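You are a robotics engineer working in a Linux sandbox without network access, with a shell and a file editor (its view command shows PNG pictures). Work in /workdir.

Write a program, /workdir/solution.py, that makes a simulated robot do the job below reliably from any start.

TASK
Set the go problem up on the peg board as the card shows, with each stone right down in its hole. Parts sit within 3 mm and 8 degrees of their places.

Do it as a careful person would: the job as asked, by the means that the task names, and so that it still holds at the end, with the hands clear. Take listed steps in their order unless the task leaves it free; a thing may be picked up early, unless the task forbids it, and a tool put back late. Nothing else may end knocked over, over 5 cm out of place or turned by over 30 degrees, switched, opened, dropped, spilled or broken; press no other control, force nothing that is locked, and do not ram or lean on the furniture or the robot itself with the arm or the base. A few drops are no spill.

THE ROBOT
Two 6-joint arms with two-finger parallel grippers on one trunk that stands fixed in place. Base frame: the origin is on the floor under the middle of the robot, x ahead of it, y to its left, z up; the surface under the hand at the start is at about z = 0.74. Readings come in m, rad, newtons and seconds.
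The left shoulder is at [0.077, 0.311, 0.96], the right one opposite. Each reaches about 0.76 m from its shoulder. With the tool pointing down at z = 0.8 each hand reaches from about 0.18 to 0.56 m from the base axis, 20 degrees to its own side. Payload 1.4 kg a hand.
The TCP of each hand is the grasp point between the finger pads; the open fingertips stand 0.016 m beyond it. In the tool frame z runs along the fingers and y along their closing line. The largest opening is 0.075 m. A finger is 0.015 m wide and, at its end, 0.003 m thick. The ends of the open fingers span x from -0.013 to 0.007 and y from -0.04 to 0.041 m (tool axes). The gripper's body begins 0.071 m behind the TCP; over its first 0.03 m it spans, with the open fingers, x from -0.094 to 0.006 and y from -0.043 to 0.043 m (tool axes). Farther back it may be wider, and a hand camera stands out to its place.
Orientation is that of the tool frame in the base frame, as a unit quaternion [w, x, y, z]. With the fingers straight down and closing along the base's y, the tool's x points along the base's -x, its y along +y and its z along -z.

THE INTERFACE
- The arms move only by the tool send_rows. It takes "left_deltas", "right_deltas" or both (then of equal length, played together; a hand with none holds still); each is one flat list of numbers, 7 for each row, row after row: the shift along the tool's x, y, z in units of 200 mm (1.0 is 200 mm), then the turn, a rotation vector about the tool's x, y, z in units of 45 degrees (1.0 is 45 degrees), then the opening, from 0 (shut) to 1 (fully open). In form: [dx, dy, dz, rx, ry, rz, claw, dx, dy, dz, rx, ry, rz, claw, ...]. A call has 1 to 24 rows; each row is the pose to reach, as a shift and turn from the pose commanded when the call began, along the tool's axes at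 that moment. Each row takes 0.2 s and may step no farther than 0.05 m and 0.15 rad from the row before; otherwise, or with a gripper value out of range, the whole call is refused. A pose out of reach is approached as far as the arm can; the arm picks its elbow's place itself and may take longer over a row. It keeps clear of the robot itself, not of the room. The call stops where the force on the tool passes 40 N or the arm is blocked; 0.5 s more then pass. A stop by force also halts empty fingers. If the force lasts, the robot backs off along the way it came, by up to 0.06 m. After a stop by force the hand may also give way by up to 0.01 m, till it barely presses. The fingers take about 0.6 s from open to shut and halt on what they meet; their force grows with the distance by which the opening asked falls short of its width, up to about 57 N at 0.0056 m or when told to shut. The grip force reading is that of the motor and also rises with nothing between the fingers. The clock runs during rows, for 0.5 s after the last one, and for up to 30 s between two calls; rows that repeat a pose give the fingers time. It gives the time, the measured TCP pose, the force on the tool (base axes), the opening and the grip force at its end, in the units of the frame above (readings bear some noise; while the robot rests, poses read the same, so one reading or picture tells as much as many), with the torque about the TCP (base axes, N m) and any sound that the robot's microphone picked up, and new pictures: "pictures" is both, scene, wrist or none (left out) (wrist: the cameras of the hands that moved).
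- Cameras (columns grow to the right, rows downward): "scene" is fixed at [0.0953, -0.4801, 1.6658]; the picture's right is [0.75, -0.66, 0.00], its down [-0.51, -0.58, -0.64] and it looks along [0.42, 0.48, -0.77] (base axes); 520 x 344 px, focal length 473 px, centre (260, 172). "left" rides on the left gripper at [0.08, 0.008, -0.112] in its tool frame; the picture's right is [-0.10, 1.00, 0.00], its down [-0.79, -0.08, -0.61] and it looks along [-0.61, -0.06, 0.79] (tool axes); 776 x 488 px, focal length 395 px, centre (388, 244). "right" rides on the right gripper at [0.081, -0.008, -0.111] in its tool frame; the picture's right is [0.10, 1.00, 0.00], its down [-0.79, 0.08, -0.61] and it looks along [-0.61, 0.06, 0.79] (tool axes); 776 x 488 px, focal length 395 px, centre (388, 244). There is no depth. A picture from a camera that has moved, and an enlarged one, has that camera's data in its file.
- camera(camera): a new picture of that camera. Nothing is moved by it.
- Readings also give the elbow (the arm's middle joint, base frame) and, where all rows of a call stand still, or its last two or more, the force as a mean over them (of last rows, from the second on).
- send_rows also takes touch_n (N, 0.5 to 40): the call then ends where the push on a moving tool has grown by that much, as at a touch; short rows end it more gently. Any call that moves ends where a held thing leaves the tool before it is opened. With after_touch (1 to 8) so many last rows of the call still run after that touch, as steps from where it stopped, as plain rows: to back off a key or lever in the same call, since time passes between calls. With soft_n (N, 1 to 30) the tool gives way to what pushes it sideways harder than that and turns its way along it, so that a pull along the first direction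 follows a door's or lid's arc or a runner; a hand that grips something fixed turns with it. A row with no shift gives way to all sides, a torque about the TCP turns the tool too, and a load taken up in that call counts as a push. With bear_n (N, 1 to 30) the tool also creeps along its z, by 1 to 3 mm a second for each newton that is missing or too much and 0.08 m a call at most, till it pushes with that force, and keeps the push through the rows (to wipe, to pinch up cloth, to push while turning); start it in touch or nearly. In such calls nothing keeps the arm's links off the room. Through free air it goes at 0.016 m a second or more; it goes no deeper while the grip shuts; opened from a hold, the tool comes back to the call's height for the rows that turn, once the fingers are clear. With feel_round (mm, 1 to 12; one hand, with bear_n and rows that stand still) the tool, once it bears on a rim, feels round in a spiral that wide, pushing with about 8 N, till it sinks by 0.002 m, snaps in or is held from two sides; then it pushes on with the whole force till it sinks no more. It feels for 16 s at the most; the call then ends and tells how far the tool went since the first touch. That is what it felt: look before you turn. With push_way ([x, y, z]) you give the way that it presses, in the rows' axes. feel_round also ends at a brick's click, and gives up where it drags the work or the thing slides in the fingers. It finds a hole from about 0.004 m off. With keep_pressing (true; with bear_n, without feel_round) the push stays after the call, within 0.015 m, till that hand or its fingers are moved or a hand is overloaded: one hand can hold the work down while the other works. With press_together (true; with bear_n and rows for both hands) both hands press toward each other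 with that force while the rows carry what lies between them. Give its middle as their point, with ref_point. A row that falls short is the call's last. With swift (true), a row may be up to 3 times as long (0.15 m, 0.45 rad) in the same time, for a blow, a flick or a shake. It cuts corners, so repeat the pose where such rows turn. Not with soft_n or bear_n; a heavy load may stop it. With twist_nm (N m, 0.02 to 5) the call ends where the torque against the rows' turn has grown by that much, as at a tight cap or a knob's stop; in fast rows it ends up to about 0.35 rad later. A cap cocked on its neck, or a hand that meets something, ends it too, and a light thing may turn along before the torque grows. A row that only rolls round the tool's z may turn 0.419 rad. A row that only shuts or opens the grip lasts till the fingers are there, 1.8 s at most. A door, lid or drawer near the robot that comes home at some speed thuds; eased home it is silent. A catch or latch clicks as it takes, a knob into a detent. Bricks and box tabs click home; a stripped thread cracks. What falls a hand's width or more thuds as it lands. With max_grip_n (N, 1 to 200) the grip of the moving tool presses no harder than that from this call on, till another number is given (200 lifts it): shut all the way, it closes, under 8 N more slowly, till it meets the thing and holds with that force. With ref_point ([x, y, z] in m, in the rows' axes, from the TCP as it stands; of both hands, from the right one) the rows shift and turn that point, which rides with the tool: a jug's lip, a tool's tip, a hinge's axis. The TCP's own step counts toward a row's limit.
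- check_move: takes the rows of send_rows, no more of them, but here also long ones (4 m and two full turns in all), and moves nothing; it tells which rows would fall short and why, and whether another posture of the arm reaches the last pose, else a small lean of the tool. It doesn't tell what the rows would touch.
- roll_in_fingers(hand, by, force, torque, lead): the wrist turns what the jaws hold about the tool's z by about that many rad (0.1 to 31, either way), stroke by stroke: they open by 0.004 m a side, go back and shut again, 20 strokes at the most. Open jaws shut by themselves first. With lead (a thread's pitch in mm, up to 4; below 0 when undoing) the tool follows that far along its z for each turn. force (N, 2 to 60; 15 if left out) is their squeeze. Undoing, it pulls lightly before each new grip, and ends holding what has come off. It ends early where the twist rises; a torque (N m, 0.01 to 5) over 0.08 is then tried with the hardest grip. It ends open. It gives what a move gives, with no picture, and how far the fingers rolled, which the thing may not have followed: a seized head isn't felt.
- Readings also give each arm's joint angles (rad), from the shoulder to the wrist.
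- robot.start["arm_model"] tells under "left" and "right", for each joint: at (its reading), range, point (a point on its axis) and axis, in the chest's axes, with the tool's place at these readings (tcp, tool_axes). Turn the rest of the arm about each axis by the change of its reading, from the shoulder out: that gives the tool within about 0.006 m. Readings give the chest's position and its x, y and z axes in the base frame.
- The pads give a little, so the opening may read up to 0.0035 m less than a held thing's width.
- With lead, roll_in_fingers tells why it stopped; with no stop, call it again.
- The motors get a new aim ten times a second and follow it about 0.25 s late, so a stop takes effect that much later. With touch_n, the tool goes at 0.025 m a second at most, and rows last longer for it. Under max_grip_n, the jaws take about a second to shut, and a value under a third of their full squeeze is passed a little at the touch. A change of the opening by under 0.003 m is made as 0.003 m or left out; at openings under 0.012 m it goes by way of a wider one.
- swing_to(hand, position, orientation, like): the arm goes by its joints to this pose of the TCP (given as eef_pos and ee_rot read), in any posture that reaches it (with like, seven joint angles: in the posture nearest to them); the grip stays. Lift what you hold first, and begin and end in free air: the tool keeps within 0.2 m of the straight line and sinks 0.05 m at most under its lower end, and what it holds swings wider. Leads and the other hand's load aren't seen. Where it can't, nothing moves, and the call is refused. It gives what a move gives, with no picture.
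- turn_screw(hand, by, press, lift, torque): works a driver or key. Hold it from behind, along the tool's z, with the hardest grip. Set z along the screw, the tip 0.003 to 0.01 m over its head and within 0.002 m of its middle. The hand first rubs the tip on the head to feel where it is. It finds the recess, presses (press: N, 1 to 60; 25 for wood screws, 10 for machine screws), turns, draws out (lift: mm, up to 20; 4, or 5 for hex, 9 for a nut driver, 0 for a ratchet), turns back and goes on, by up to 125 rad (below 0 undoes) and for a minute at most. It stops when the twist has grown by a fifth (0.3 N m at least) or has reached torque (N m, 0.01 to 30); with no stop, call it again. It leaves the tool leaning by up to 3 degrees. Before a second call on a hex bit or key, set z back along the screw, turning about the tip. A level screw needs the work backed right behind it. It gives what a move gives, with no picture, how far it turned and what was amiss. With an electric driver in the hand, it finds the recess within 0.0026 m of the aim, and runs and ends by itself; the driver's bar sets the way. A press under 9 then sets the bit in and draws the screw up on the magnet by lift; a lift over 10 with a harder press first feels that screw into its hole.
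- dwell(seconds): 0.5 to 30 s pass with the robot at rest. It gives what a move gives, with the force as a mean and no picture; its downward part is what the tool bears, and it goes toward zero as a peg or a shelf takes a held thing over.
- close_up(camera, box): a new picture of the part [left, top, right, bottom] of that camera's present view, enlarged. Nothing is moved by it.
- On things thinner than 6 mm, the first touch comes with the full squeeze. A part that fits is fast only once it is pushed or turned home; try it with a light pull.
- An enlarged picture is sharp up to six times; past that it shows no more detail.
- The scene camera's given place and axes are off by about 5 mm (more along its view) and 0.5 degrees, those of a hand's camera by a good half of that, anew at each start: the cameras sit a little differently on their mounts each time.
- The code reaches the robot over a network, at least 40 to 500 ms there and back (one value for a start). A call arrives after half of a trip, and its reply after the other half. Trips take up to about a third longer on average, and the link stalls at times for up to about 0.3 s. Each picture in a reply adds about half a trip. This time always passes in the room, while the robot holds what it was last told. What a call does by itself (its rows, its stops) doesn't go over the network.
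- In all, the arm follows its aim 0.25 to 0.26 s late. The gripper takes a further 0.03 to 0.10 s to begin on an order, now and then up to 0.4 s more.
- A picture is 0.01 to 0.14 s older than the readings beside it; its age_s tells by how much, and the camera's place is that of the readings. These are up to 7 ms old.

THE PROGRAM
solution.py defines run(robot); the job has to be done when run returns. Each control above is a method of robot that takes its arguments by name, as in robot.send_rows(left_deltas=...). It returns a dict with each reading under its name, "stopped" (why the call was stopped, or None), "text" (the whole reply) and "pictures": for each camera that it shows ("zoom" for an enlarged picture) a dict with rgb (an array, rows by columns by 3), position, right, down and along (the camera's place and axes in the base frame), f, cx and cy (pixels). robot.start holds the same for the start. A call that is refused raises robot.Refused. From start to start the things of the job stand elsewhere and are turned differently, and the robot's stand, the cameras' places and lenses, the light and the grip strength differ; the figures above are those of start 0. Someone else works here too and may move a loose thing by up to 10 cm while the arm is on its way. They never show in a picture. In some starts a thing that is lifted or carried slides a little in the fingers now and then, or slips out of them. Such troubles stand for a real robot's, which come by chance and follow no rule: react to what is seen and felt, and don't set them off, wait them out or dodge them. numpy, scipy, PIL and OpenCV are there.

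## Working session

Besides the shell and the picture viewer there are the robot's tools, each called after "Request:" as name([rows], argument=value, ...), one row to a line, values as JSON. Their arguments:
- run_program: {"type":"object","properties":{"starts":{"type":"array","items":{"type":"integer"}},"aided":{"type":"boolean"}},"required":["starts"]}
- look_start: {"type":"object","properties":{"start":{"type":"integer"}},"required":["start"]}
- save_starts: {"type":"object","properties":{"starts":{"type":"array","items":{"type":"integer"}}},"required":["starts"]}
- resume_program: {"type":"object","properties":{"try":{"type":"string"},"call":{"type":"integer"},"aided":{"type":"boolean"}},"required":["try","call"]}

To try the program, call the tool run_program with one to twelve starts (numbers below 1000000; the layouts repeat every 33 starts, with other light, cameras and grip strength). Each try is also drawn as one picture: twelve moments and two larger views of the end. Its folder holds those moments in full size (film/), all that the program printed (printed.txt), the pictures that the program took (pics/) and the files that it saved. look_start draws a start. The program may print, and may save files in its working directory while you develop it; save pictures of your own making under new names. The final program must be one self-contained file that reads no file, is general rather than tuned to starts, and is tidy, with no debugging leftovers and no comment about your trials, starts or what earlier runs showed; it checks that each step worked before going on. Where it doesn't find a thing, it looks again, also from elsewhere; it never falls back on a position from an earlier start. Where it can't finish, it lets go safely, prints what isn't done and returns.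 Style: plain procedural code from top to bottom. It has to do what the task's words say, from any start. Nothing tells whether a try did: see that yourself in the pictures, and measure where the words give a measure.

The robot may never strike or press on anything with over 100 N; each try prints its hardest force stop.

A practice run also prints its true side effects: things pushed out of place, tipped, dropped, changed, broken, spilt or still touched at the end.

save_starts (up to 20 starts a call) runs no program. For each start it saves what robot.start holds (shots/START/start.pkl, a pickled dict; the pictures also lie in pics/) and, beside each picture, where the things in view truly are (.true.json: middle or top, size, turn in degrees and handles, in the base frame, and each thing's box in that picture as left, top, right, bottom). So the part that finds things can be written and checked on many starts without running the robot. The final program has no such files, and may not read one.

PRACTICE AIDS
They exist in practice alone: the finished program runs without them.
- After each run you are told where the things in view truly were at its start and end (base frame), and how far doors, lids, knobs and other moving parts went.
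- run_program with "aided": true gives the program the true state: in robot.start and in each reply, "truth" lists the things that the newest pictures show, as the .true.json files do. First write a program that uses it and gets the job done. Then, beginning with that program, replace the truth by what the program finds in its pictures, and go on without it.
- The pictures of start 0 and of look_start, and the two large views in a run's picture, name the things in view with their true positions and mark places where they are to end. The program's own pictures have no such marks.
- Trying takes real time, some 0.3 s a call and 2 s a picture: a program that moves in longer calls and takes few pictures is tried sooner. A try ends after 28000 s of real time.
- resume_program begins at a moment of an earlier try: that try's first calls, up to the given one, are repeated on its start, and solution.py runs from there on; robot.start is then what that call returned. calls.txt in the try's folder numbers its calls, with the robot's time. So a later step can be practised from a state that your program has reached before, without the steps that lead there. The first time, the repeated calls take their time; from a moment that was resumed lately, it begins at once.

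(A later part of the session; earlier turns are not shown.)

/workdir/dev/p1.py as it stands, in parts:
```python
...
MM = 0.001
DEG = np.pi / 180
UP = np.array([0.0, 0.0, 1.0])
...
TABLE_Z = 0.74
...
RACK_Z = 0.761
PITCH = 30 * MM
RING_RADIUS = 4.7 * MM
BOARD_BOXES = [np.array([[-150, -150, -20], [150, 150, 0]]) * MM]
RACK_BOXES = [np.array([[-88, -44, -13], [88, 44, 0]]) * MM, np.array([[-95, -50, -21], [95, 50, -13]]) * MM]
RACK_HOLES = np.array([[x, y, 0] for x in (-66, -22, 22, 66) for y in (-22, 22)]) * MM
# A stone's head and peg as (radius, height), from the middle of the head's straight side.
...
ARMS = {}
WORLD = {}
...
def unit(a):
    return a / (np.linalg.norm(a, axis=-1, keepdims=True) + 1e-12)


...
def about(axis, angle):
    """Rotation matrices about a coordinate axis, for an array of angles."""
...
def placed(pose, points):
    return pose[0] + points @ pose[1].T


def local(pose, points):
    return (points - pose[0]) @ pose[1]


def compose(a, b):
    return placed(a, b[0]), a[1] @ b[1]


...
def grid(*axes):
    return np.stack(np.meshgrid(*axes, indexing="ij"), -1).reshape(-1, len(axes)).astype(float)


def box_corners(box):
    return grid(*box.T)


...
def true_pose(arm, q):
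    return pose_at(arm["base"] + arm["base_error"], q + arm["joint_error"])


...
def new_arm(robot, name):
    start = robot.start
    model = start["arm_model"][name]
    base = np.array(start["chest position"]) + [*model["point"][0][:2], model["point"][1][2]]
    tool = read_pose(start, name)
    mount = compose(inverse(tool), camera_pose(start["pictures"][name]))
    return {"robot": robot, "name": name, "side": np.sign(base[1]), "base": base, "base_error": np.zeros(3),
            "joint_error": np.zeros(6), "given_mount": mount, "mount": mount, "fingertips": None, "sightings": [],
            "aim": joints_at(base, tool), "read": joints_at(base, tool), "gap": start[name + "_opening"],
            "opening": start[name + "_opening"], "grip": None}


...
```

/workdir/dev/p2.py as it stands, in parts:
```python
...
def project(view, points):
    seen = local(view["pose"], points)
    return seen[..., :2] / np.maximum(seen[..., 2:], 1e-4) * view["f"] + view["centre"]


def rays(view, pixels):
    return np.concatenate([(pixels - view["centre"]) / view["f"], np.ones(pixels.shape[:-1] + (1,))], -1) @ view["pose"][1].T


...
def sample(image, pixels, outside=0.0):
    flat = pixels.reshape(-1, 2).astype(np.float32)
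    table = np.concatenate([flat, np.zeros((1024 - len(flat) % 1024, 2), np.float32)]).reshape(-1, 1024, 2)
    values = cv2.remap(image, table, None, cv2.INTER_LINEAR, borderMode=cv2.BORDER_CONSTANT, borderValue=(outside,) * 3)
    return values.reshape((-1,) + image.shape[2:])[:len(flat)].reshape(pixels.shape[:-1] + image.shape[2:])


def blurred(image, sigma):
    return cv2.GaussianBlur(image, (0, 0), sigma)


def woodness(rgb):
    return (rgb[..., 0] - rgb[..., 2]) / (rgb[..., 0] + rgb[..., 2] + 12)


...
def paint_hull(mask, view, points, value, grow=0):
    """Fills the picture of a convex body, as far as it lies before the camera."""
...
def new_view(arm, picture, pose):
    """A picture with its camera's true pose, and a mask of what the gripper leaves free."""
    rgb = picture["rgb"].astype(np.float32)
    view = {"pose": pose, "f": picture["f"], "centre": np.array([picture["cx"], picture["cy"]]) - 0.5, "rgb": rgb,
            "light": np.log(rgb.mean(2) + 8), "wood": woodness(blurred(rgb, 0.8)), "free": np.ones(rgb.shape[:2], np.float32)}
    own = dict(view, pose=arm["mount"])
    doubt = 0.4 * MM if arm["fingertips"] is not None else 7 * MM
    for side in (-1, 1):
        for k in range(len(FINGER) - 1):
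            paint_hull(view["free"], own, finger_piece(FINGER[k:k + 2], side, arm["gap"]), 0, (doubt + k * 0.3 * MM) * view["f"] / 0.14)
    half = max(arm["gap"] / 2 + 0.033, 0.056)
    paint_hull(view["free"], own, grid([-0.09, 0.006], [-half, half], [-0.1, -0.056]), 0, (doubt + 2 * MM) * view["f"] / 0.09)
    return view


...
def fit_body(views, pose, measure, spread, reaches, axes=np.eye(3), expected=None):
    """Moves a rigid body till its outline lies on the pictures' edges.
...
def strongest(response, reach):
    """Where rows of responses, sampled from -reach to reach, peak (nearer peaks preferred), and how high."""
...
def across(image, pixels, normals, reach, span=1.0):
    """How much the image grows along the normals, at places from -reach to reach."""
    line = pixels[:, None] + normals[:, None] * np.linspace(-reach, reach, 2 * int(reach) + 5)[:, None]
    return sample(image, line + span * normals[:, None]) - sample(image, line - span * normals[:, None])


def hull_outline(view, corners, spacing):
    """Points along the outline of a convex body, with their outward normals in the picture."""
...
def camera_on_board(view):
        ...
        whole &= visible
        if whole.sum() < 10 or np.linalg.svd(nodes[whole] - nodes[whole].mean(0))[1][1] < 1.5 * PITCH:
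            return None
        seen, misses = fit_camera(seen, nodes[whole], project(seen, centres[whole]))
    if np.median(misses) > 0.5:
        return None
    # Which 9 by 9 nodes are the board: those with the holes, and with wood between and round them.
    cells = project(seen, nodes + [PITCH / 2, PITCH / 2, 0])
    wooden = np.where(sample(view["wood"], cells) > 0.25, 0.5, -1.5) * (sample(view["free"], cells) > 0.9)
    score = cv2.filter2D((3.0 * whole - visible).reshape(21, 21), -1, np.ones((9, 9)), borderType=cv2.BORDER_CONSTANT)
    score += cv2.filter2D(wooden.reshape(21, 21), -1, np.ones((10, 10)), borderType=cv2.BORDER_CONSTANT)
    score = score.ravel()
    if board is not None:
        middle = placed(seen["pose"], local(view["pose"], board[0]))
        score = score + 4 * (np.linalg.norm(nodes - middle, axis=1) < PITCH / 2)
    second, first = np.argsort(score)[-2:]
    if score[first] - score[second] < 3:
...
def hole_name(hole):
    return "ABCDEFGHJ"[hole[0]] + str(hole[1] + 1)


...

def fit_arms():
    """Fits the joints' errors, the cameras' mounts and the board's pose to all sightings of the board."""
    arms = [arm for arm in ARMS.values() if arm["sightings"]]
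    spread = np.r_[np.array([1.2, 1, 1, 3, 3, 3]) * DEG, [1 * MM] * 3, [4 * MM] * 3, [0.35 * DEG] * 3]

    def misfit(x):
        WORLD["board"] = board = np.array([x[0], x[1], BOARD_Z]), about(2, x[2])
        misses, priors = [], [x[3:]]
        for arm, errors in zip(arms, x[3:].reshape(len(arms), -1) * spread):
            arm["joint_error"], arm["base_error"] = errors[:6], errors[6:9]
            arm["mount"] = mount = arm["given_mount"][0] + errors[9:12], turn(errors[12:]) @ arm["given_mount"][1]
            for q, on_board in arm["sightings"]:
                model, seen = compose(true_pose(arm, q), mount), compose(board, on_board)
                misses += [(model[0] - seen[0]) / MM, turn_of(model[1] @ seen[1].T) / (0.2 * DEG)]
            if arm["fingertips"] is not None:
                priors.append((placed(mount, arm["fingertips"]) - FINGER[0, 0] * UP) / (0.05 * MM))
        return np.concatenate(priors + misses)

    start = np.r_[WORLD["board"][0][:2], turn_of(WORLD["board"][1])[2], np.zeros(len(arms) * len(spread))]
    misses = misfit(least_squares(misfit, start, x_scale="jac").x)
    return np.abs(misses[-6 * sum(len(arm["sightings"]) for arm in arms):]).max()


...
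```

```bash
cd /workdir; cat > dev/ds.py <<'E'
import pickle,sys,glob,os,time,numpy as np,cv2
for _p in sorted(glob.glob('/workdir/dev/p[1-4].py')): exec(open(_p).read())
np.set_printoptions(precision=3,suppress=True,linewidth=200)
RUNS=[d for d in sorted(glob.glob('/workdir/runs/00[78]_start*'),key=lambda d:int(d.split('start')[1])) if not d.endswith('44')]
def load(d):
    D=pickle.load(open(d+'/data.pkl','rb')); D['dir']=d; WORLD.update(board=D['board'],calibrated=True,card=None,racks=[],stones=[]); ARMS.clear(); ARMS.update(D['arms']); return D
def view_of(D,r):
    rgb=cv2.imread(D['dir']+'/'+r['file'])[...,::-1]; arm=dict(D['arms'][r['arm']],gap=r['gap'])
    pose=compose(D['board'],r['on_board']) if r['on_board'] is not None else compose(true_pose(arm,r['read']),arm['mount'])
    v=new_view(arm,dict(rgb=rgb,f=r['f'],cx=r['centre'][0]+.5,cy=r['centre'][1]+.5),pose); v['on_board']=r['on_board']; v['rec']=r; return v
def to_world(D,p):
    b=D['truth'][0]; return np.array(p)+np.r_[(D['board'][0]-b['centre'])[:2],0]
def tile(ims,cols,out='/workdir/v.png'):
    h=max(i.shape[0] for i in ims); w=max(i.shape[1] for i in ims); M=np.zeros((h*-(-len(ims)//cols),w*cols,3),np.uint8)
    for k,i in enumerate(ims):
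        i=np.clip(i,0,255); i=i if i.ndim==3 else np.dstack([i]*3); M[k//cols*h:k//cols*h+i.shape[0],k%cols*w:k%cols*w+i.shape[1]]=i
    cv2.imwrite(out,M[...,::-1])
E
python3 - <<'E'
exec(open('/workdir/dev/ds.py').read())
def corners(v):
    m=(v['wood']>0.2).astype(np.uint8)*(v['free']>0.5)
    paint_hull(m,v,placed(WORLD['board'],box_corners(BOARD_BOXES[0])),0,3)
    m=cv2.morphologyEx(m,cv2.MORPH_OPEN,np.ones((3,3)))
    cs=cv2.findContours(m,cv2.RETR_EXTERNAL,cv2.CHAIN_APPROX_NONE)[0]; c=max(cs,key=cv2.contourArea)
    h=cv2.convexHull(c); q=cv2.approxPolyN(h,4)[0].astype(float)
    return q,cv2.contourArea(c)/cv2.contourArea(q.astype(np.float32))
ims=[]
for d in RUNS:
    D=load(d); vs=[view_of(D,r) for r in D['views'] if r['tag']=='card'][1::2]
    P=[]
    for v in vs:
        q,fill=corners(v); r=rays(v,q); o=np.argsort(r[:,2]/r[:,0]); lo,hi=o[:2],o[2:]; lo=lo[np.argsort(-r[lo,1]/r[lo,0])]; hi=hi[np.argsort(-r[hi,1]/r[hi,0])]
        P.append((v['pose'][0],unit(r[np.r_[lo,hi]])))
        if len(P)==1 and len(ims)<6:
            H=cv2.getPerspectiveTransform(q[np.r_[lo,hi]].astype(np.float32),np.float32([[20,420],[420,420],[20,20],[420,20]])); ims.append(cv2.warpPerspective(v['rgb'],H,(500,440)))
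    X=[]
    for k in range(4):
        A=sum(np.eye(3)-np.outer(r[k],r[k]) for e,r in P); b=sum((np.eye(3)-np.outer(r[k],r[k]))@e for e,r in P); X.append(np.linalg.solve(A,b))
    X=np.array(X); c=[t for r in D['views'] for t in (r.get('truth') or []) if 'card' in t['name']][0]
    print(d[-4:],round(fill,2),((X-to_world(D,c['centre'])*[1,1,0])@about(2,(c['yaw']+90)*DEG)).round(3).tolist())
tile(ims,3)
E
```

```text
Traceback (most recent call last):
  File "<stdin>", line 14, in <module>
  File "<stdin>", line 6, in corners
ValueError: max() iterable argument is empty
```

View /workdir/v.png

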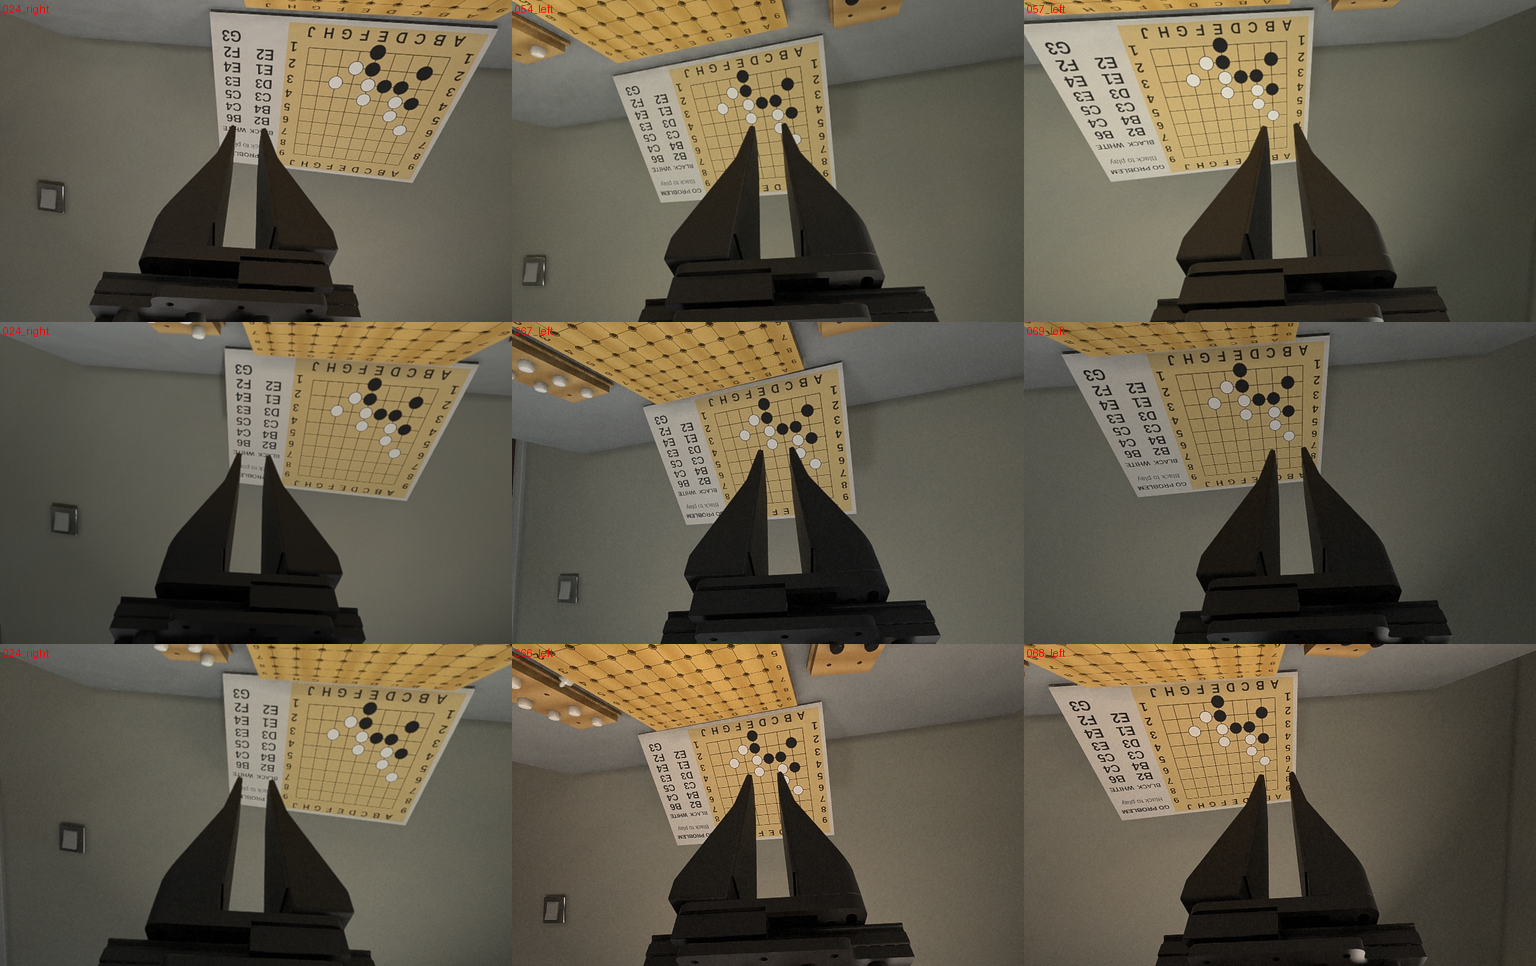

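```bash
cd /workdir; cat > /tmp/a.py <<'E'
exec(open('/workdir/dev/ds.py').read())
def corners(v):
    m=((v['wood']>0.25)*(v['free']>0.5)).astype(np.uint8)
    paint_hull(m,v,placed(WORLD['board'],box_corners(BOARD_BOXES[0])),0,3)
    m=cv2.morphologyEx(m,cv2.MORPH_OPEN,np.ones((3,3)))
    cs=cv2.findContours(m,cv2.RETR_EXTERNAL,cv2.CHAIN_APPROX_NONE)[0]; c=max(cs,key=cv2.contourArea)
    h=cv2.convexHull(c); q=cv2.approxPolyN(h,4)[0].astype(float)
    return q,cv2.contourArea(c)/cv2.contourArea(q.astype(np.float32))
ims=[]
for d in RUNS:
  try:
    D=load(d); vs=[view_of(D,r) for r in D['views'] if r['tag']=='card'][1::2]
    P=[]
    for v in vs:
        q,fill=corners(v); r=rays(v,q); o=np.argsort(r[:,2]/r[:,0]); lo,hi=o[:2],o[2:]; lo=lo[np.argsort(-r[lo,1]/r[lo,0])]; hi=hi[np.argsort(-r[hi,1]/r[hi,0])]
        P.append((v['pose'][0],unit(r[np.r_[lo,hi]])))
        if len(P)==1 and len(ims)<6:
            H=cv2.getPerspectiveTransform(q[np.r_[lo,hi]].astype(np.float32),np.float32([[20,420],[420,420],[20,20],[420,20]])); ims.append(cv2.warpPerspective(v['rgb'],H,(500,440)))
    X=[]
    for k in range(4):
        A=sum(np.eye(3)-np.outer(r[k],r[k]) for e,r in P); b=sum((np.eye(3)-np.outer(r[k],r[k]))@e for e,r in P); X.append(np.linalg.solve(A,b))
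    X=np.array(X); c=[t for r in D['views'] for t in (r.get('truth') or []) if 'card' in t['name']][0]
    print(d[-4:],round(fill,2),((X-to_world(D,c['centre'])*[1,1,0])@about(2,(c['yaw']+90)*DEG)).round(3).tolist())
  except ValueError: print(d,'none', np.percentile(v['wood'],[50,80,90,95,99]))
tile(ims,3)
E
python3 /tmp/a.py
```

```text
/workdir/runs/007_start7 none [-0.011  0.092  0.181  0.19   0.325]
rt18 0.76 [[-0.062, 0.211, 0.742], [-0.061, -0.091, 0.74], [0.099, 0.209, 1.002], [0.111, -0.096, 1.003]]
rt35 0.63 [[-1.057, 0.173, 1.077], [-1.331, 0.412, 1.174], [-0.748, 0.064, 0.93], [-0.677, 0.081, 0.925]]
rt38 0.68 [[-0.314, 0.089, 0.82], [-0.339, 0.042, 0.84], [-0.327, 0.073, 0.901], [-0.178, -0.003, 0.94]]
rt41 0.5 [[-0.363, 0.028, 0.851], [0.01, -0.081, 0.748], [-0.368, 0.015, 0.898], [-0.32, -0.04, 0.895]]
rt43 0.91 [[-0.066, 0.211, 0.745], [-0.074, -0.086, 0.747], [0.101, 0.216, 1.0], [0.086, -0.087, 1.001]]
/workdir/runs/008_start45 none [0.048 0.108 0.224 0.24  0.363]
rt48 0.33 [[-0.285, 0.083, 0.818], [-0.041, -0.075, 0.749], [-0.329, 0.029, 0.909], [-0.216, -0.044, 0.906]]
/workdir/runs/008_start52 none [0.011 0.056 0.187 0.2   0.331]
rt57 0.72 [[8.354, 2.25, -2.204], [-0.067, -0.089, 0.744], [0.005, 0.172, 0.951], [0.068, -0.086, 0.98]]
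rt60 0.68 [[-0.304, 0.069, 0.819], [-0.061, -0.074, 0.751], [-0.236, 0.072, 0.929], [-0.015, -0.062, 0.954]]
rt64 0.93 [[-0.055, 0.2, 0.745], [-0.074, -0.096, 0.748], [0.128, 0.202, 1.007], [0.08, -0.102, 0.997]]
rt65 0.92 [[-0.061, 0.205, 0.743], [-0.073, -0.092, 0.744], [0.095, 0.202, 0.999], [0.092, -0.097, 1.0]]
```

View /workdir/v.png

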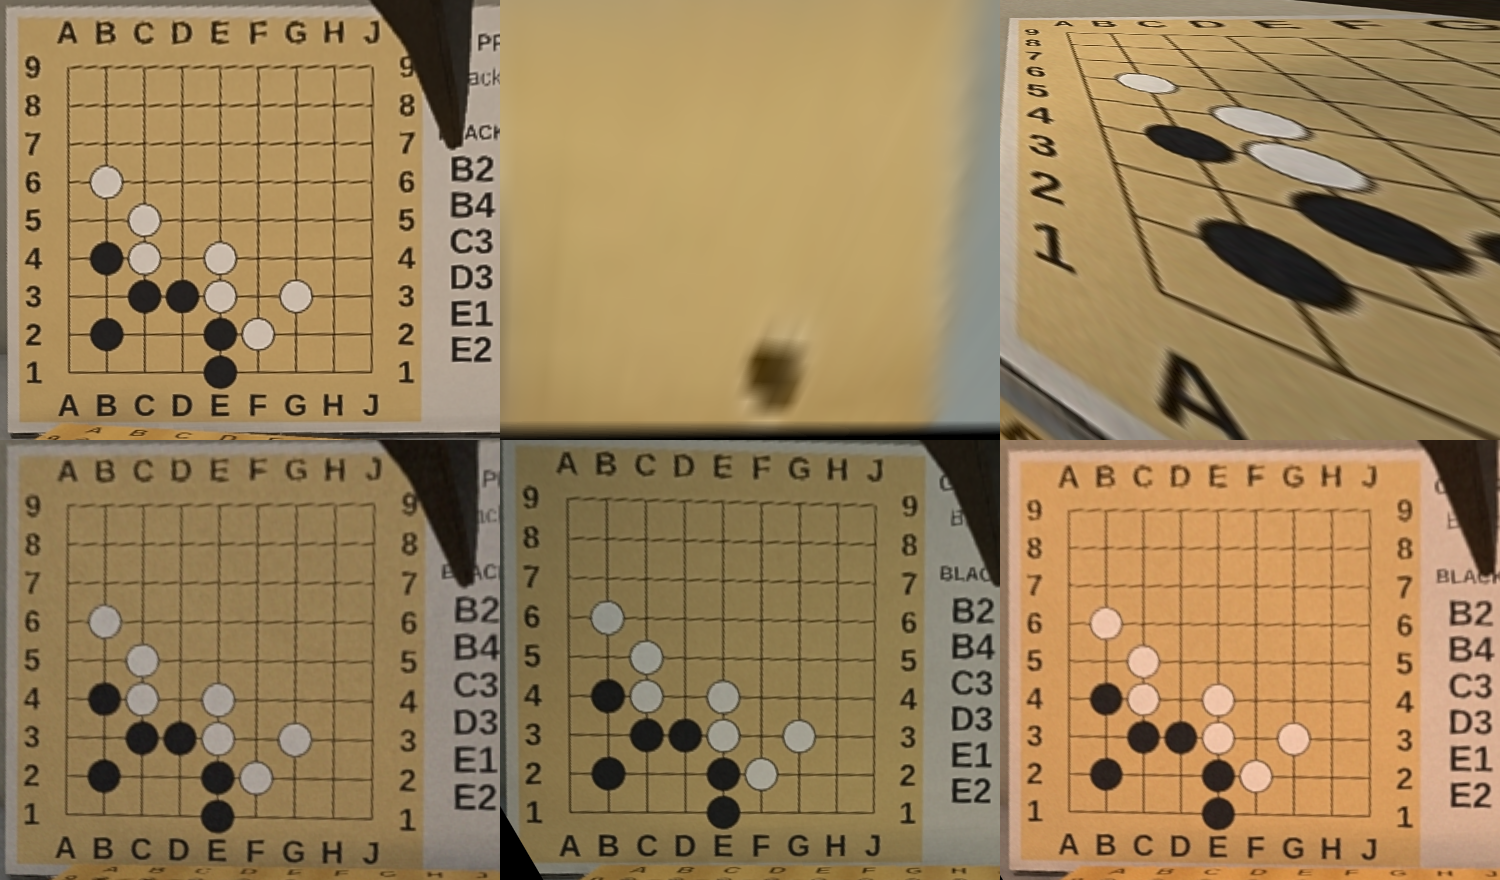

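```bash
cd /workdir; cat > /tmp/a.py <<'E'
exec(open('/workdir/dev/ds.py').read())
for d in RUNS:
    D=load(d); s=''
    for name in ('right','left'):
        B=[];T=[]
        for r in D['views']:
            if r['arm']!=name or r['tag'] not in('cal','survey'): continue
            v=view_of(D,r)
            for P,L in ((grid(np.arange(-3.5,4),np.arange(-3.5,4),[0])*PITCH,B),(grid(np.arange(-.25,-.17,.01),np.arange(-.3,.3,.02),[-.02]),T)):
                px=project(v,placed(WORLD['board'],P)); ok=sample(v['free'],px)>.9
                if ok.sum()>8: c=sample(blurred(v['rgb'],1),px[ok]); L.append(np.r_[np.median(c,0),np.percentile(woodness(c),[5,50,95])])
        B=np.array(B);T=np.array(T)
        s+=' | B %s w %.2f %.2f %.2f  T %s w %.2f %.2f %.2f'%(B[:,:3].mean(0).round().astype(int),B[:,3].min(),np.median(B[:,4]),B[:,5].max(),T[:,:3].mean(0).round().astype(int),T[:,3].min(),np.median(T[:,4]),T[:,5].max())
    print(d[-3:],s)
E
python3 /tmp/a.py
```

```text
rt7  | B [148 124  73] w 0.27 0.31 0.37  T [115 123 131] w -0.07 -0.06 -0.06 | B [149 122  71] w 0.29 0.33 0.38  T [105 111 117] w -0.06 -0.05 -0.04
t18  | B [162 122  63] w 0.38 0.42 0.49  T [132 125 116] w 0.06 0.06 0.07 | B [158 122  63] w 0.36 0.40 0.48  T [117 115 109] w 0.02 0.03 0.07
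t35  | B [198 163  89] w 0.30 0.35 0.40  T [158 164 160] w -0.03 -0.01 0.00 | B [189 144  77] w 0.37 0.39 0.43  T [149 144 140] w 0.00 0.03 0.04
t38  | B [179 138  72] w 0.34 0.40 0.47  T [126 128 126] w -0.01 -0.00 0.02 | B [196 155  83] w 0.31 0.38 0.45  T [127 133 135] w -0.04 -0.03 0.01
t41  | B [149 115  62] w 0.34 0.39 0.46  T [121 118 116] w 0.01 0.02 0.04 | B [169 137  75] w 0.33 0.36 0.44  T [131 135 134] w -0.02 -0.01 0.04
t43  | B [147 115  58] w 0.35 0.40 0.48  T [159 155 140] w 0.05 0.06 0.08 | B [159 117  57] w 0.40 0.45 0.51  T [172 159 139] w 0.10 0.10 0.12
t45  | B [189 126  62] w 0.45 0.49 0.54  T [153 129 114] w 0.13 0.14 0.15 | B [175 145  80] w 0.32 0.36 0.41  T [141 148 146] w -0.02 -0.02 0.00
t48  | B [152 113  60] w 0.36 0.40 0.54  T [137 131 130] w 0.02 0.03 0.04 | B [143 112  62] w 0.33 0.37 0.41  T [124 124 127] w -0.02 -0.01 -0.00
t52  | B [164 132  77] w 0.28 0.34 0.39  T [137 138 144] w -0.03 -0.02 -0.02 | B [161 135  78] w 0.27 0.33 0.37  T [134 141 149] w -0.06 -0.05 -0.04
t57  | B [174 135  73] w 0.34 0.39 0.44  T [166 161 154] w 0.03 0.04 0.05 | B [205 162  84] w 0.34 0.40 0.47  T [180 178 164] w 0.03 0.04 0.05
t60  | B [163 128  69] w 0.34 0.38 0.43  T [134 136 132] w -0.02 0.01 0.02 | B [148 117  62] w 0.34 0.38 0.43  T [114 116 113] w -0.02 0.00 0.01
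t64  | B [158 125  65] w 0.36 0.39 0.45  T [119 119 113] w 0.01 0.03 0.05 | B [168 123  61] w 0.41 0.44 0.50  T [131 124 113] w 0.06 0.07 0.09
t65  | B [179 136  71] w 0.37 0.42 0.48  T [172 162 150] w 0.04 0.07 0.10 | B [177 133  69] w 0.37 0.42 0.49  T [180 170 159] w 0.05 0.06 0.09
```

```bash
cd /workdir; cat > /tmp/a.py <<'E'
exec(open('/workdir/dev/ds.py').read())
ims=[]
for d in RUNS[2:]:
    D=load(d)
    for r in D['views']:
        if r['tag']=='zoom': 
            i=cv2.resize(cv2.imread(d+'/'+r['file'])[...,::-1],None,fx=.33,fy=.33,interpolation=cv2.INTER_AREA); cv2.putText(i,f"{d[-2:]} {r['file'][5:8]} t{r['stone']['tilt']}",(2,12),0,.45,(255,0,0)); ims.append(i)
print(len(ims)); tile(ims[:42],6)
E
python3 /tmp/a.py
```

```text
96
```

View /workdir/v.png

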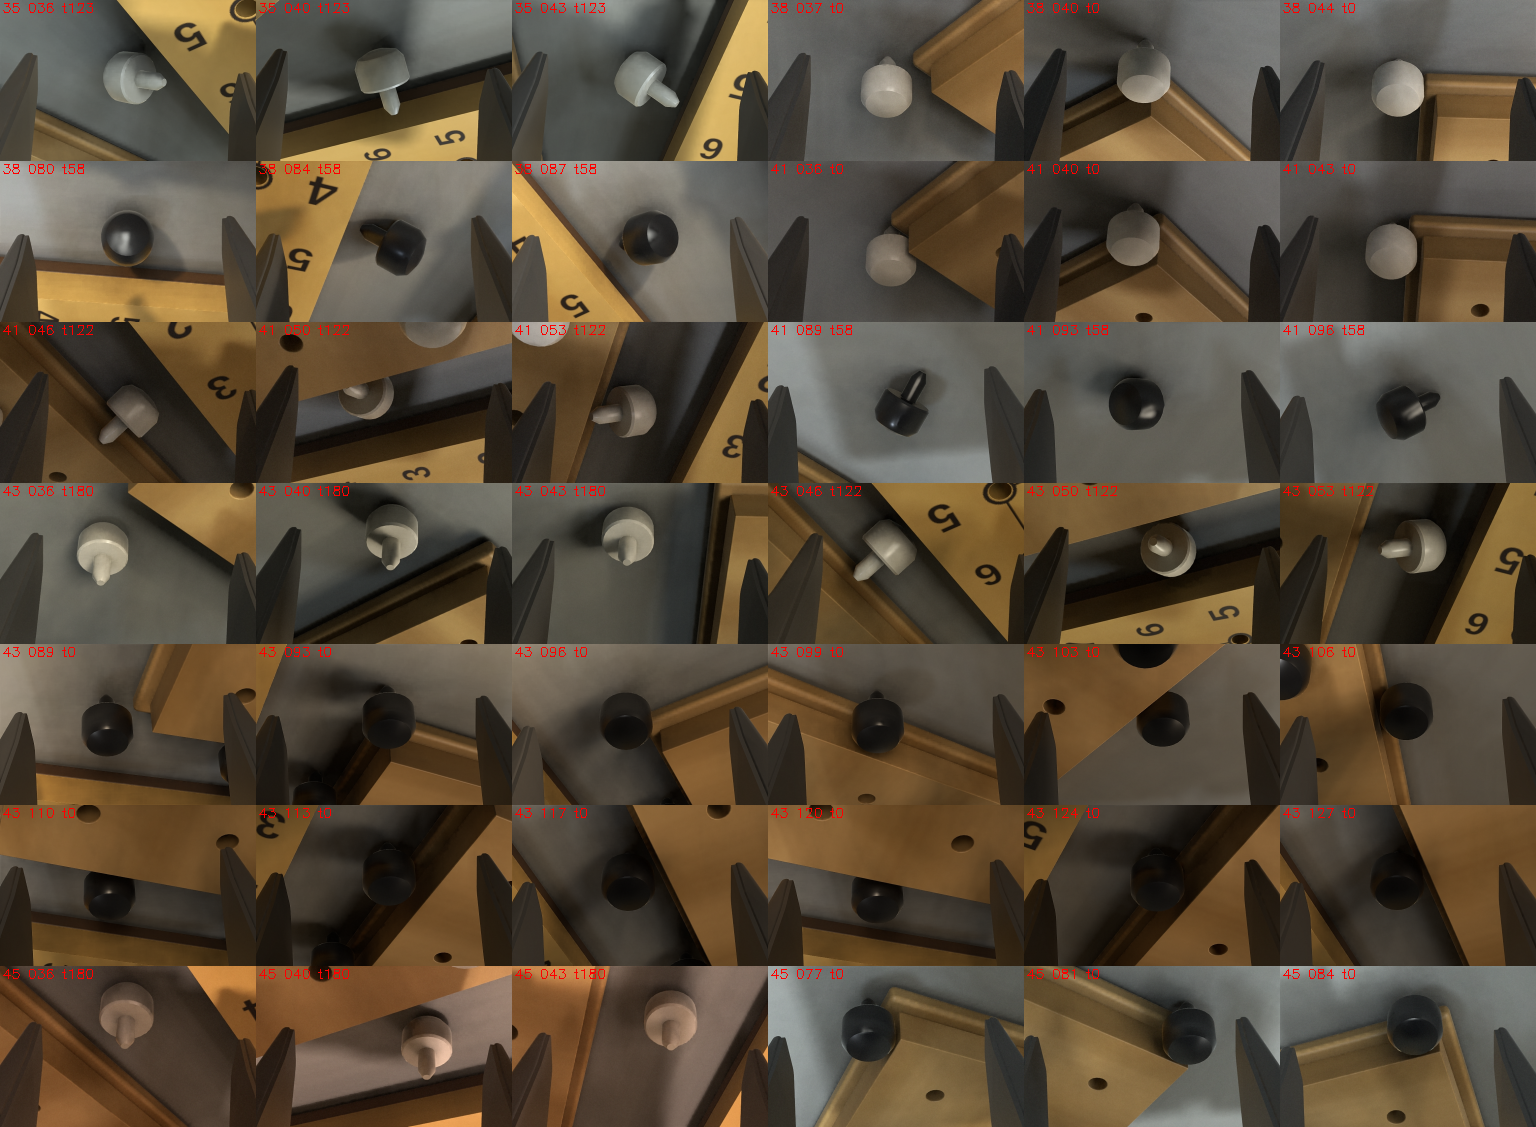

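```bash
cd /workdir; cat > /tmp/a.py <<'E'
exec(open('/workdir/dev/ds.py').read())
ims=[]
for d in RUNS[3:9]:
    D=load(d); xs,ys=np.arange(.8,.1,-.0015),np.arange(.55,-.55,-.0022); P=grid(xs,ys,[TABLE_Z]).reshape(len(xs),len(ys),3); S=0;W=1e-6
    for r in D['views']:
        if r['tag'] in('survey','cal'):
            v=view_of(D,r); px=project(v,P); w=sample(v['free'],px)*(unit(v['pose'][0]-P)[...,2]**12); S=S+sample(v['rgb'],px)*w[...,None]; W=W+w
    i=np.ascontiguousarray(S/W[...,None])
    for x in (.2,.3): cv2.line(i,(0,int((.8-x)/.0015)),(20,int((.8-x)/.0015)),(255,0,0))
    ims.append(i)
tile(ims,3)
E
python3 /tmp/a.py
```

```text
(no output)
```

View /workdir/v.png

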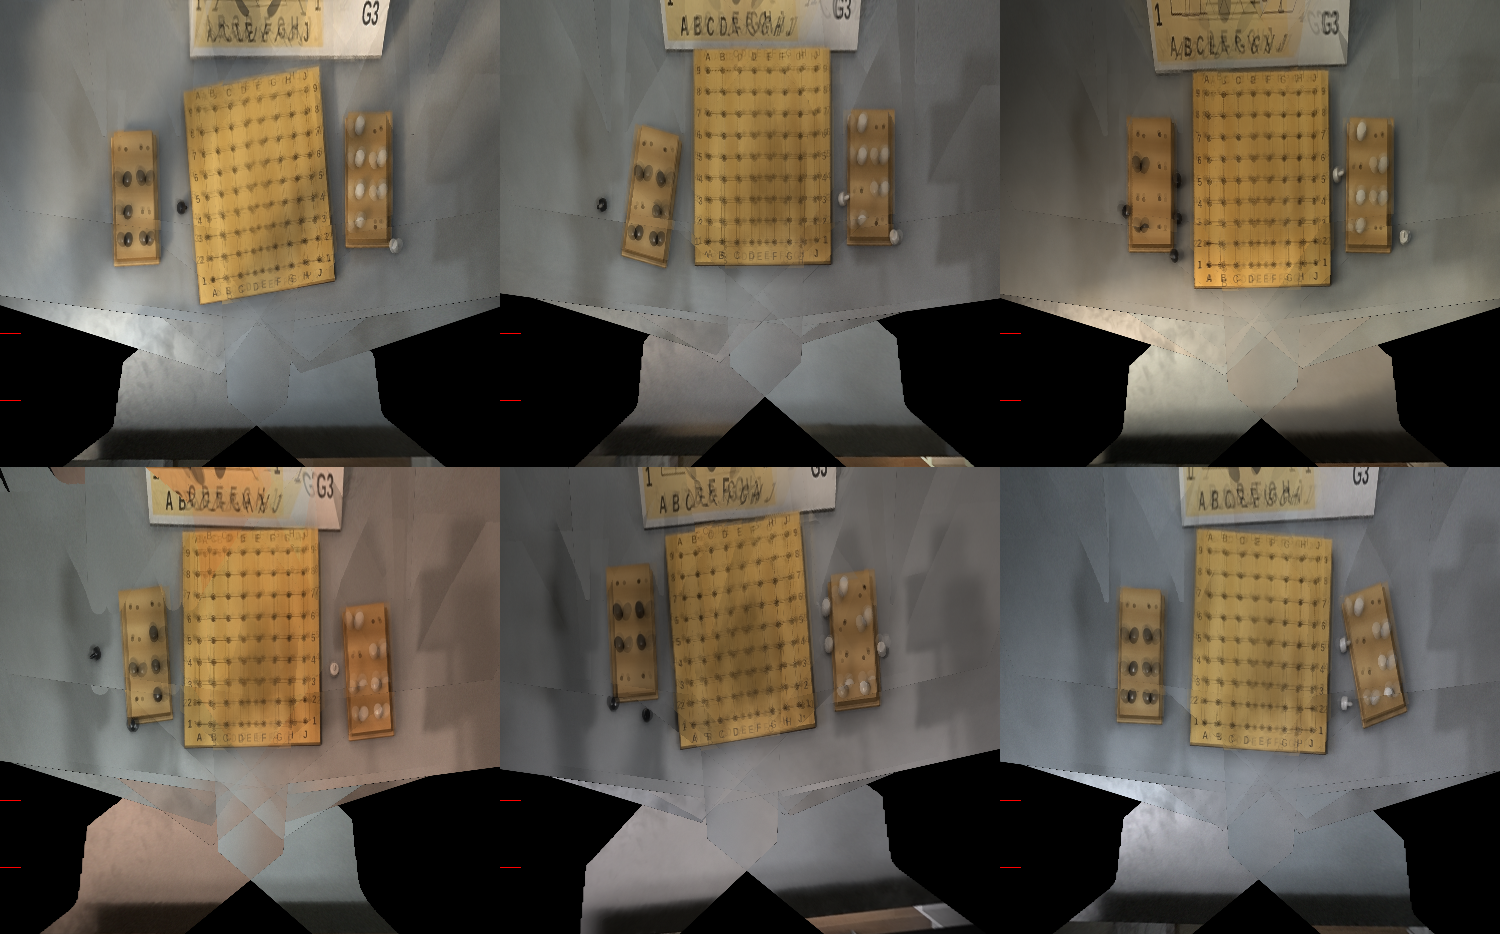

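```bash
cd /workdir; python3 - <<'E'
s=open('dev/p1.py').read()
s=s.replace('''RACK_HOLES =''','''CARD_BOXES = [np.array([[-150, -270, -60], [150, 150, 0]]) * MM]
CARD_Z, CARD_SLOPE, CARD_PITCH, CARD_PANEL = 0.873, 60 * DEG, 27.7 * MM, 146 * MM
RACK_HOLES =''')
s=s.replace('''"fingertips": None, "sightings": [],''','''"fingertips": None, "sightings": [], "balance": np.ones(3, np.float32),''')
open('dev/p1.py','w').write(s)
s=open('dev/p2.py').read()
s=s.replace('''rgb = picture["rgb"].astype(np.float32)''','''rgb = picture["rgb"] * arm["balance"]''')
s=s.replace('> 0.25)','> WOODEN)').replace('cells) > 0.25,','cells) > WOODEN,')
s=s.replace('''def fit_arms():''','''def balance_colours(arm, view):
    """Sets the camera's colour gains so that the board shows in its own colour."""
    pixels = project(dict(view, pose=view["on_board"]), grid(np.arange(-3.5, 4), np.arange(-3.5, 4), [0]) * PITCH)
    colours = sample(view["rgb"], pixels[sample(view["free"], pixels) > 0.9]) + 1
    arm["balance"] = (arm["balance"] * BOARD_COLOUR / np.median(colours / colours[:, 1:2], axis=0)).astype(np.float32)


def fit_arms():''')
open('dev/p2.py','w').write(s)
s=open('dev/p1.py').read()
s=s.replace('''BOARD_BOXES =''','''BOARD_COLOUR = np.array([1.29, 1, 0.54])
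WOODEN = 0.2
BOARD_BOXES =''')
open('dev/p1.py','w').write(s)
s=open('dev/ds.py').read()
s=s.replace("ARMS.update(D['arms']); return D","""ARMS.update(D['arms'])
    for a in ARMS.values():
        a['balance']=np.ones(3,np.float32); balance_colours(a,view_of(D,[r for r in D['views'] if r['arm']==a['name'] and r['tag']=='cal' and r['on_board'] is not None][0]))
    return D""")
open('dev/ds.py','w').write(s)
E
cat > dev/p3.py <<'E'


# ---------------------------------------------------------------------------------------------- the card

def card_lines(view, pose, reach):
    """The offsets from the card's grid lines to the dark lines in the picture."""
    along = grid(np.arange(-3.5, 4), range(-4, 5), [0]) * CARD_PITCH
    points = placed(pose, np.r_[along, along[:, [1, 0, 2]]])
    ways = np.repeat(pose[1].T[:2], len(along), axis=0)
    pixels = project(view, points)
    normals = unit(project(view, points + MM * ways) - pixels)[:, ::-1] * [1, -1]
    line = pixels[:, None] + normals[:, None] * np.linspace(-reach, reach, 2 * int(reach) + 5)[:, None]
    left, middle, right = (sample(blurred(view["light"], 1.0), line + k * normals[:, None]) for k in (-4, 0, 4))
    offsets, depth = strongest(np.minimum(left, right) - middle, reach)
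    return points, normals, offsets, np.minimum(depth / 0.06, 1) * sample(view["free"], pixels)


def read_card(arm, view):
    """Finds the card behind the board. Returns the colour for each hole of its diagram, or None."""
    rim = np.array([(a, b, 0) for t in np.linspace(-0.85, 0.85, 9) for a, b in ((1, t), (t, 1), (t, -1))])
    places = WORLD["board"][0] * [1, 1, 0] + grid(np.arange(0.12, 0.45, 0.008), np.arange(-0.15, 0.25, 0.005), [CARD_Z])
    wood, best = blurred(view["wood"], 1.5), (0.03, None)
    for heading in np.arange(-18, 19, 3) * DEG:
        R = about(2, heading) @ about(1, -CARD_SLOPE)
        inner, outer = (sample(wood, project(view, places[:, None] + rim @ R.T * (CARD_PANEL + k * MM))) for k in (-5, 5))
        score = np.clip(inner - outer, -0.15, 0.15).mean(1)
        best = max(best, (score.max(), (places[score.argmax()], R)), key=lambda entry: entry[0])
    if best[1] is None:
        return None
    zoom = close_up(arm, view, best[1][0], 0.62)
    scale = zoom["f"] * MM / local(zoom["pose"], best[1][0])[2]
    pose = fit_body([zoom], best[1], card_lines, [20 * MM] * 3 + [3 * DEG] * 3, np.array([10, 8, 5, 3, 2]) * scale)
    _, _, offsets, weights = card_lines(zoom, pose, 4)
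    nodes = grid(range(-4, 5), range(-4, 5), [0])
    discs, cells = (project(zoom, placed(pose, (nodes[:, None] + grid([-k, k], [-k, k], [0])) * CARD_PITCH)) for k in (0.16, 0.5))
    on_lines = (weights * (np.abs(offsets) < 2)).reshape(2, 8, 9).mean(1)
    if on_lines.min() < 0.3 or sample(zoom["free"], discs).min() < 0.9:
        return None
    light, wood = (np.median(sample(blurred(zoom[key], 2), discs), 1) - np.median(sample(blurred(zoom[key], 2), cells), 1)
                   for key in ("light", "wood"))
    black, white, empty = light < -0.55, (light > 0.03) & (wood < -0.13), (np.abs(light) < 0.25) & (np.abs(wood) < 0.08)
    if not (black | white | empty).all() or empty.all():
        return None
    WORLD["card"] = pose
    return {(int(4 - y), int(x + 4)): "black" if dark else "white" for (x, y, _), dark in zip(nodes[~empty], black[~empty])}


# --------------------------------------------------------------------------------------------- the racks

def solids():
    """The boxes of the board, the card and the racks, each with its pose."""
    bodies = [(WORLD["board"], BOARD_BOXES), (WORLD["card"], CARD_BOXES)] + [(rack, RACK_BOXES) for rack in WORLD["racks"]]
    return [(pose, box) for pose, boxes in bodies if pose is not None for box in boxes]


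def in_sight(view, points):
    """Which of the points the camera sees past the gripper, the board, the card and the racks."""
    clear = sample(view["free"], project(view, points)) > 0.9 if "free" in view else np.ones(len(points), bool)
    for pose, box in solids():
        t = (box[:, None] - local(pose, points)) / ((view["pose"][0] - points) @ pose[1] + 1e-9)
        clear &= np.maximum(t.min(0).max(-1), 0.005) > np.minimum(t.max(0).min(-1), 1)
    return clear


def level(points):
    """The height of what a stone would lie on at these places."""
    z = np.full(len(points), TABLE_Z)
    for pose, box in [(WORLD["board"], BOARD_BOXES[0])] + [(rack, RACK_BOXES[0]) for rack in WORLD["racks"]]:
        z[(np.abs(local(pose, points)[:, :2]) < box[1, :2]).all(1)] = pose[0][2]
    return z


def rack_edges(view, pose, reach):
    """The offsets from a rack's outline to where the wood ends in the picture."""
    corners = [placed(pose, box_corners(box)) for box in RACK_BOXES]
    outlines = [hull_outline(view, part, 4 * MM) for part in corners]
    points, normals = (np.concatenate(part) for part in zip(*outlines))
    pixels = project(view, points)
    covered = 1 - view["free"]
    for part in corners + [placed(WORLD["board"], box_corners(BOARD_BOXES[0]))]:
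        paint_hull(covered, view, part, 1)
    offsets, contrast = strongest(-across(view["wood"], pixels, normals, reach, 1.5), reach)
    clear = (sample(covered, pixels + 3 * normals, 1.0) < 0.1) & (sample(view["free"], pixels) > 0.9)
    return points, normals, offsets, np.minimum(contrast / 0.12, 1) * clear


def find_racks(views):
    """The poses of the racks that the views show."""
    WORLD["racks"] = []
    xs, ys = np.arange(0.18, 0.8, 2 * MM), np.arange(-0.6, 0.6, 2 * MM)
    places = grid(xs, ys, [RACK_Z])
    votes = np.zeros(len(places))
    for view in views:
        steep = np.flatnonzero(unit(view["pose"][0] - places)[:, 2] > 0.5)
        seen = steep[in_sight(view, places[steep] - 3 * MM * UP)]
        votes[seen] += np.where(sample(view["wood"], project(view, places[seen])) > WOODEN, 1, -1)
    mask = cv2.morphologyEx((votes > 0).astype(np.uint8).reshape(len(xs), len(ys)), cv2.MORPH_OPEN, np.ones((3, 3)))
    count, labels = cv2.connectedComponents(mask)
    racks = []
    for label in range(1, count):
        middle, sides, angle = cv2.minAreaRect((places[labels.ravel() == label, :2] / MM).astype(np.float32))
        if 150 < max(sides) < 230 and 70 < min(sides) < 130:
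            pose = np.r_[np.array(middle) * MM, RACK_Z], about(2, (angle + 90 * (sides[1] > sides[0])) * DEG)
            near = [view for view in views if np.linalg.norm(view["pose"][0] - pose[0]) < 0.45]
            racks.append(fit_body(near, pose, rack_edges, [10 * MM, 10 * MM, 1e-6, 1e-6, 1e-6, 5 * DEG], (12, 8, 5, 4)))
    return racks
E
cat > /tmp/a.py <<'E'
exec(open('/workdir/dev/ds.py').read())
def close_up(arm,view,point,width):
    k=2; z=dict(view,f=view['f']*k,centre=(view['centre']+.5)*k-.5)
    for key in ('rgb','light','wood','free'): z[key]=cv2.resize(view[key],None,fx=k,fy=k,interpolation=cv2.INTER_CUBIC if key!='free' else cv2.INTER_LINEAR)
    return z
ims=[]
for d in RUNS:
    D=load(d); s=''
    for r in [r for r in D['views'] if r['tag']=='card'][1::2]:
        t0=time.time(); c=read_card(None,view_of(D,r))
        s+=' | '+('None' if c is None else ''.join(hole_name(h) for h in sorted(c) if c[h]=='black')+' '+''.join(hole_name(h) for h in sorted(c) if c[h]=='white')+' z%.3f sl%.1f'%(WORLD['card'][0][2],np.arccos(WORLD['card'][1][2,2])/DEG))
    vs=[view_of(D,r) for r in D['views'] if r['tag']=='survey']; t0=time.time()
    racks=find_racks(vs); print(d[-3:],s,len(racks),'%.1fs'%(time.time()-t0)); WORLD['racks']=racks
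    for r in [r for r in D['views'] if r['tag']=='near'][2::6][:1]:
        v=view_of(D,r); i=cv2.resize(v['rgb'],None,fx=2,fy=2)
        for pose,box in solids()[2:]:
            C=placed(pose,box_corners(box)); px=project(v,C)*2+.5
            for a in range(8):
                for b in (1,2,4):
                    if not a&b and local(v['pose'],C[[a,a|b]])[:,2].min()>.02: cv2.line(i,tuple(px[a].round().astype(int).tolist()),tuple(px[a|b].round().astype(int).tolist()),(255,0,0) if box[1,2]==0 else (0,0,255),1)
        for h in racks:
            for p in project(v,placed(h,RACK_HOLES))*2+.5: cv2.circle(i,tuple(np.clip(p,-9999,9999).round().astype(int).tolist()),2,(0,255,0),-1)
        ims.append(i[100:700,400:1150])
tile(ims[3:7],2)
E
python3 /tmp/a.py
```

```text
rt7  | None | None 2 0.2s
t18  | B2B4C3D3E1E2 B6C4C5E3E4F2G3 z0.873 sl59.8 | None 2 0.3s
t35  | None | None 2 0.2s
t38  | None | None 2 0.2s
t41  | B2B4C3D3E1E2 B6C4C5E3E4F2G3 z0.872 sl59.6 | None 2 0.3s
t43  | B2B4C3D3E1E2 B6C4C5E3E4F2G3 z0.874 sl59.7 | None 2 0.3s
t45  | B2B4C3D3E1E2 B6C4C5E3E4F2G3 z0.872 sl59.6 | None 2 0.3s
t48  | None | None 2 0.2s
t52  | None | None 2 0.2s
t57  | B2B4C3D3E1E2 B6C4C5E3E4F2G3 z0.873 sl59.8 | None 2 0.3s
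t60  | B2B4C3D3E1E2 B6C4C5E3E4F2G3 z0.872 sl59.8 | None 2 0.3s
t64  | B2B4C3D3E1E2 B6C4C5E3E4F2G3 z0.875 sl59.8 | None 2 0.3s
t65  | B2B4C3D3E1E2 B6C4C5E3E4F2G3 z0.873 sl59.7 | None 2 0.3s
```

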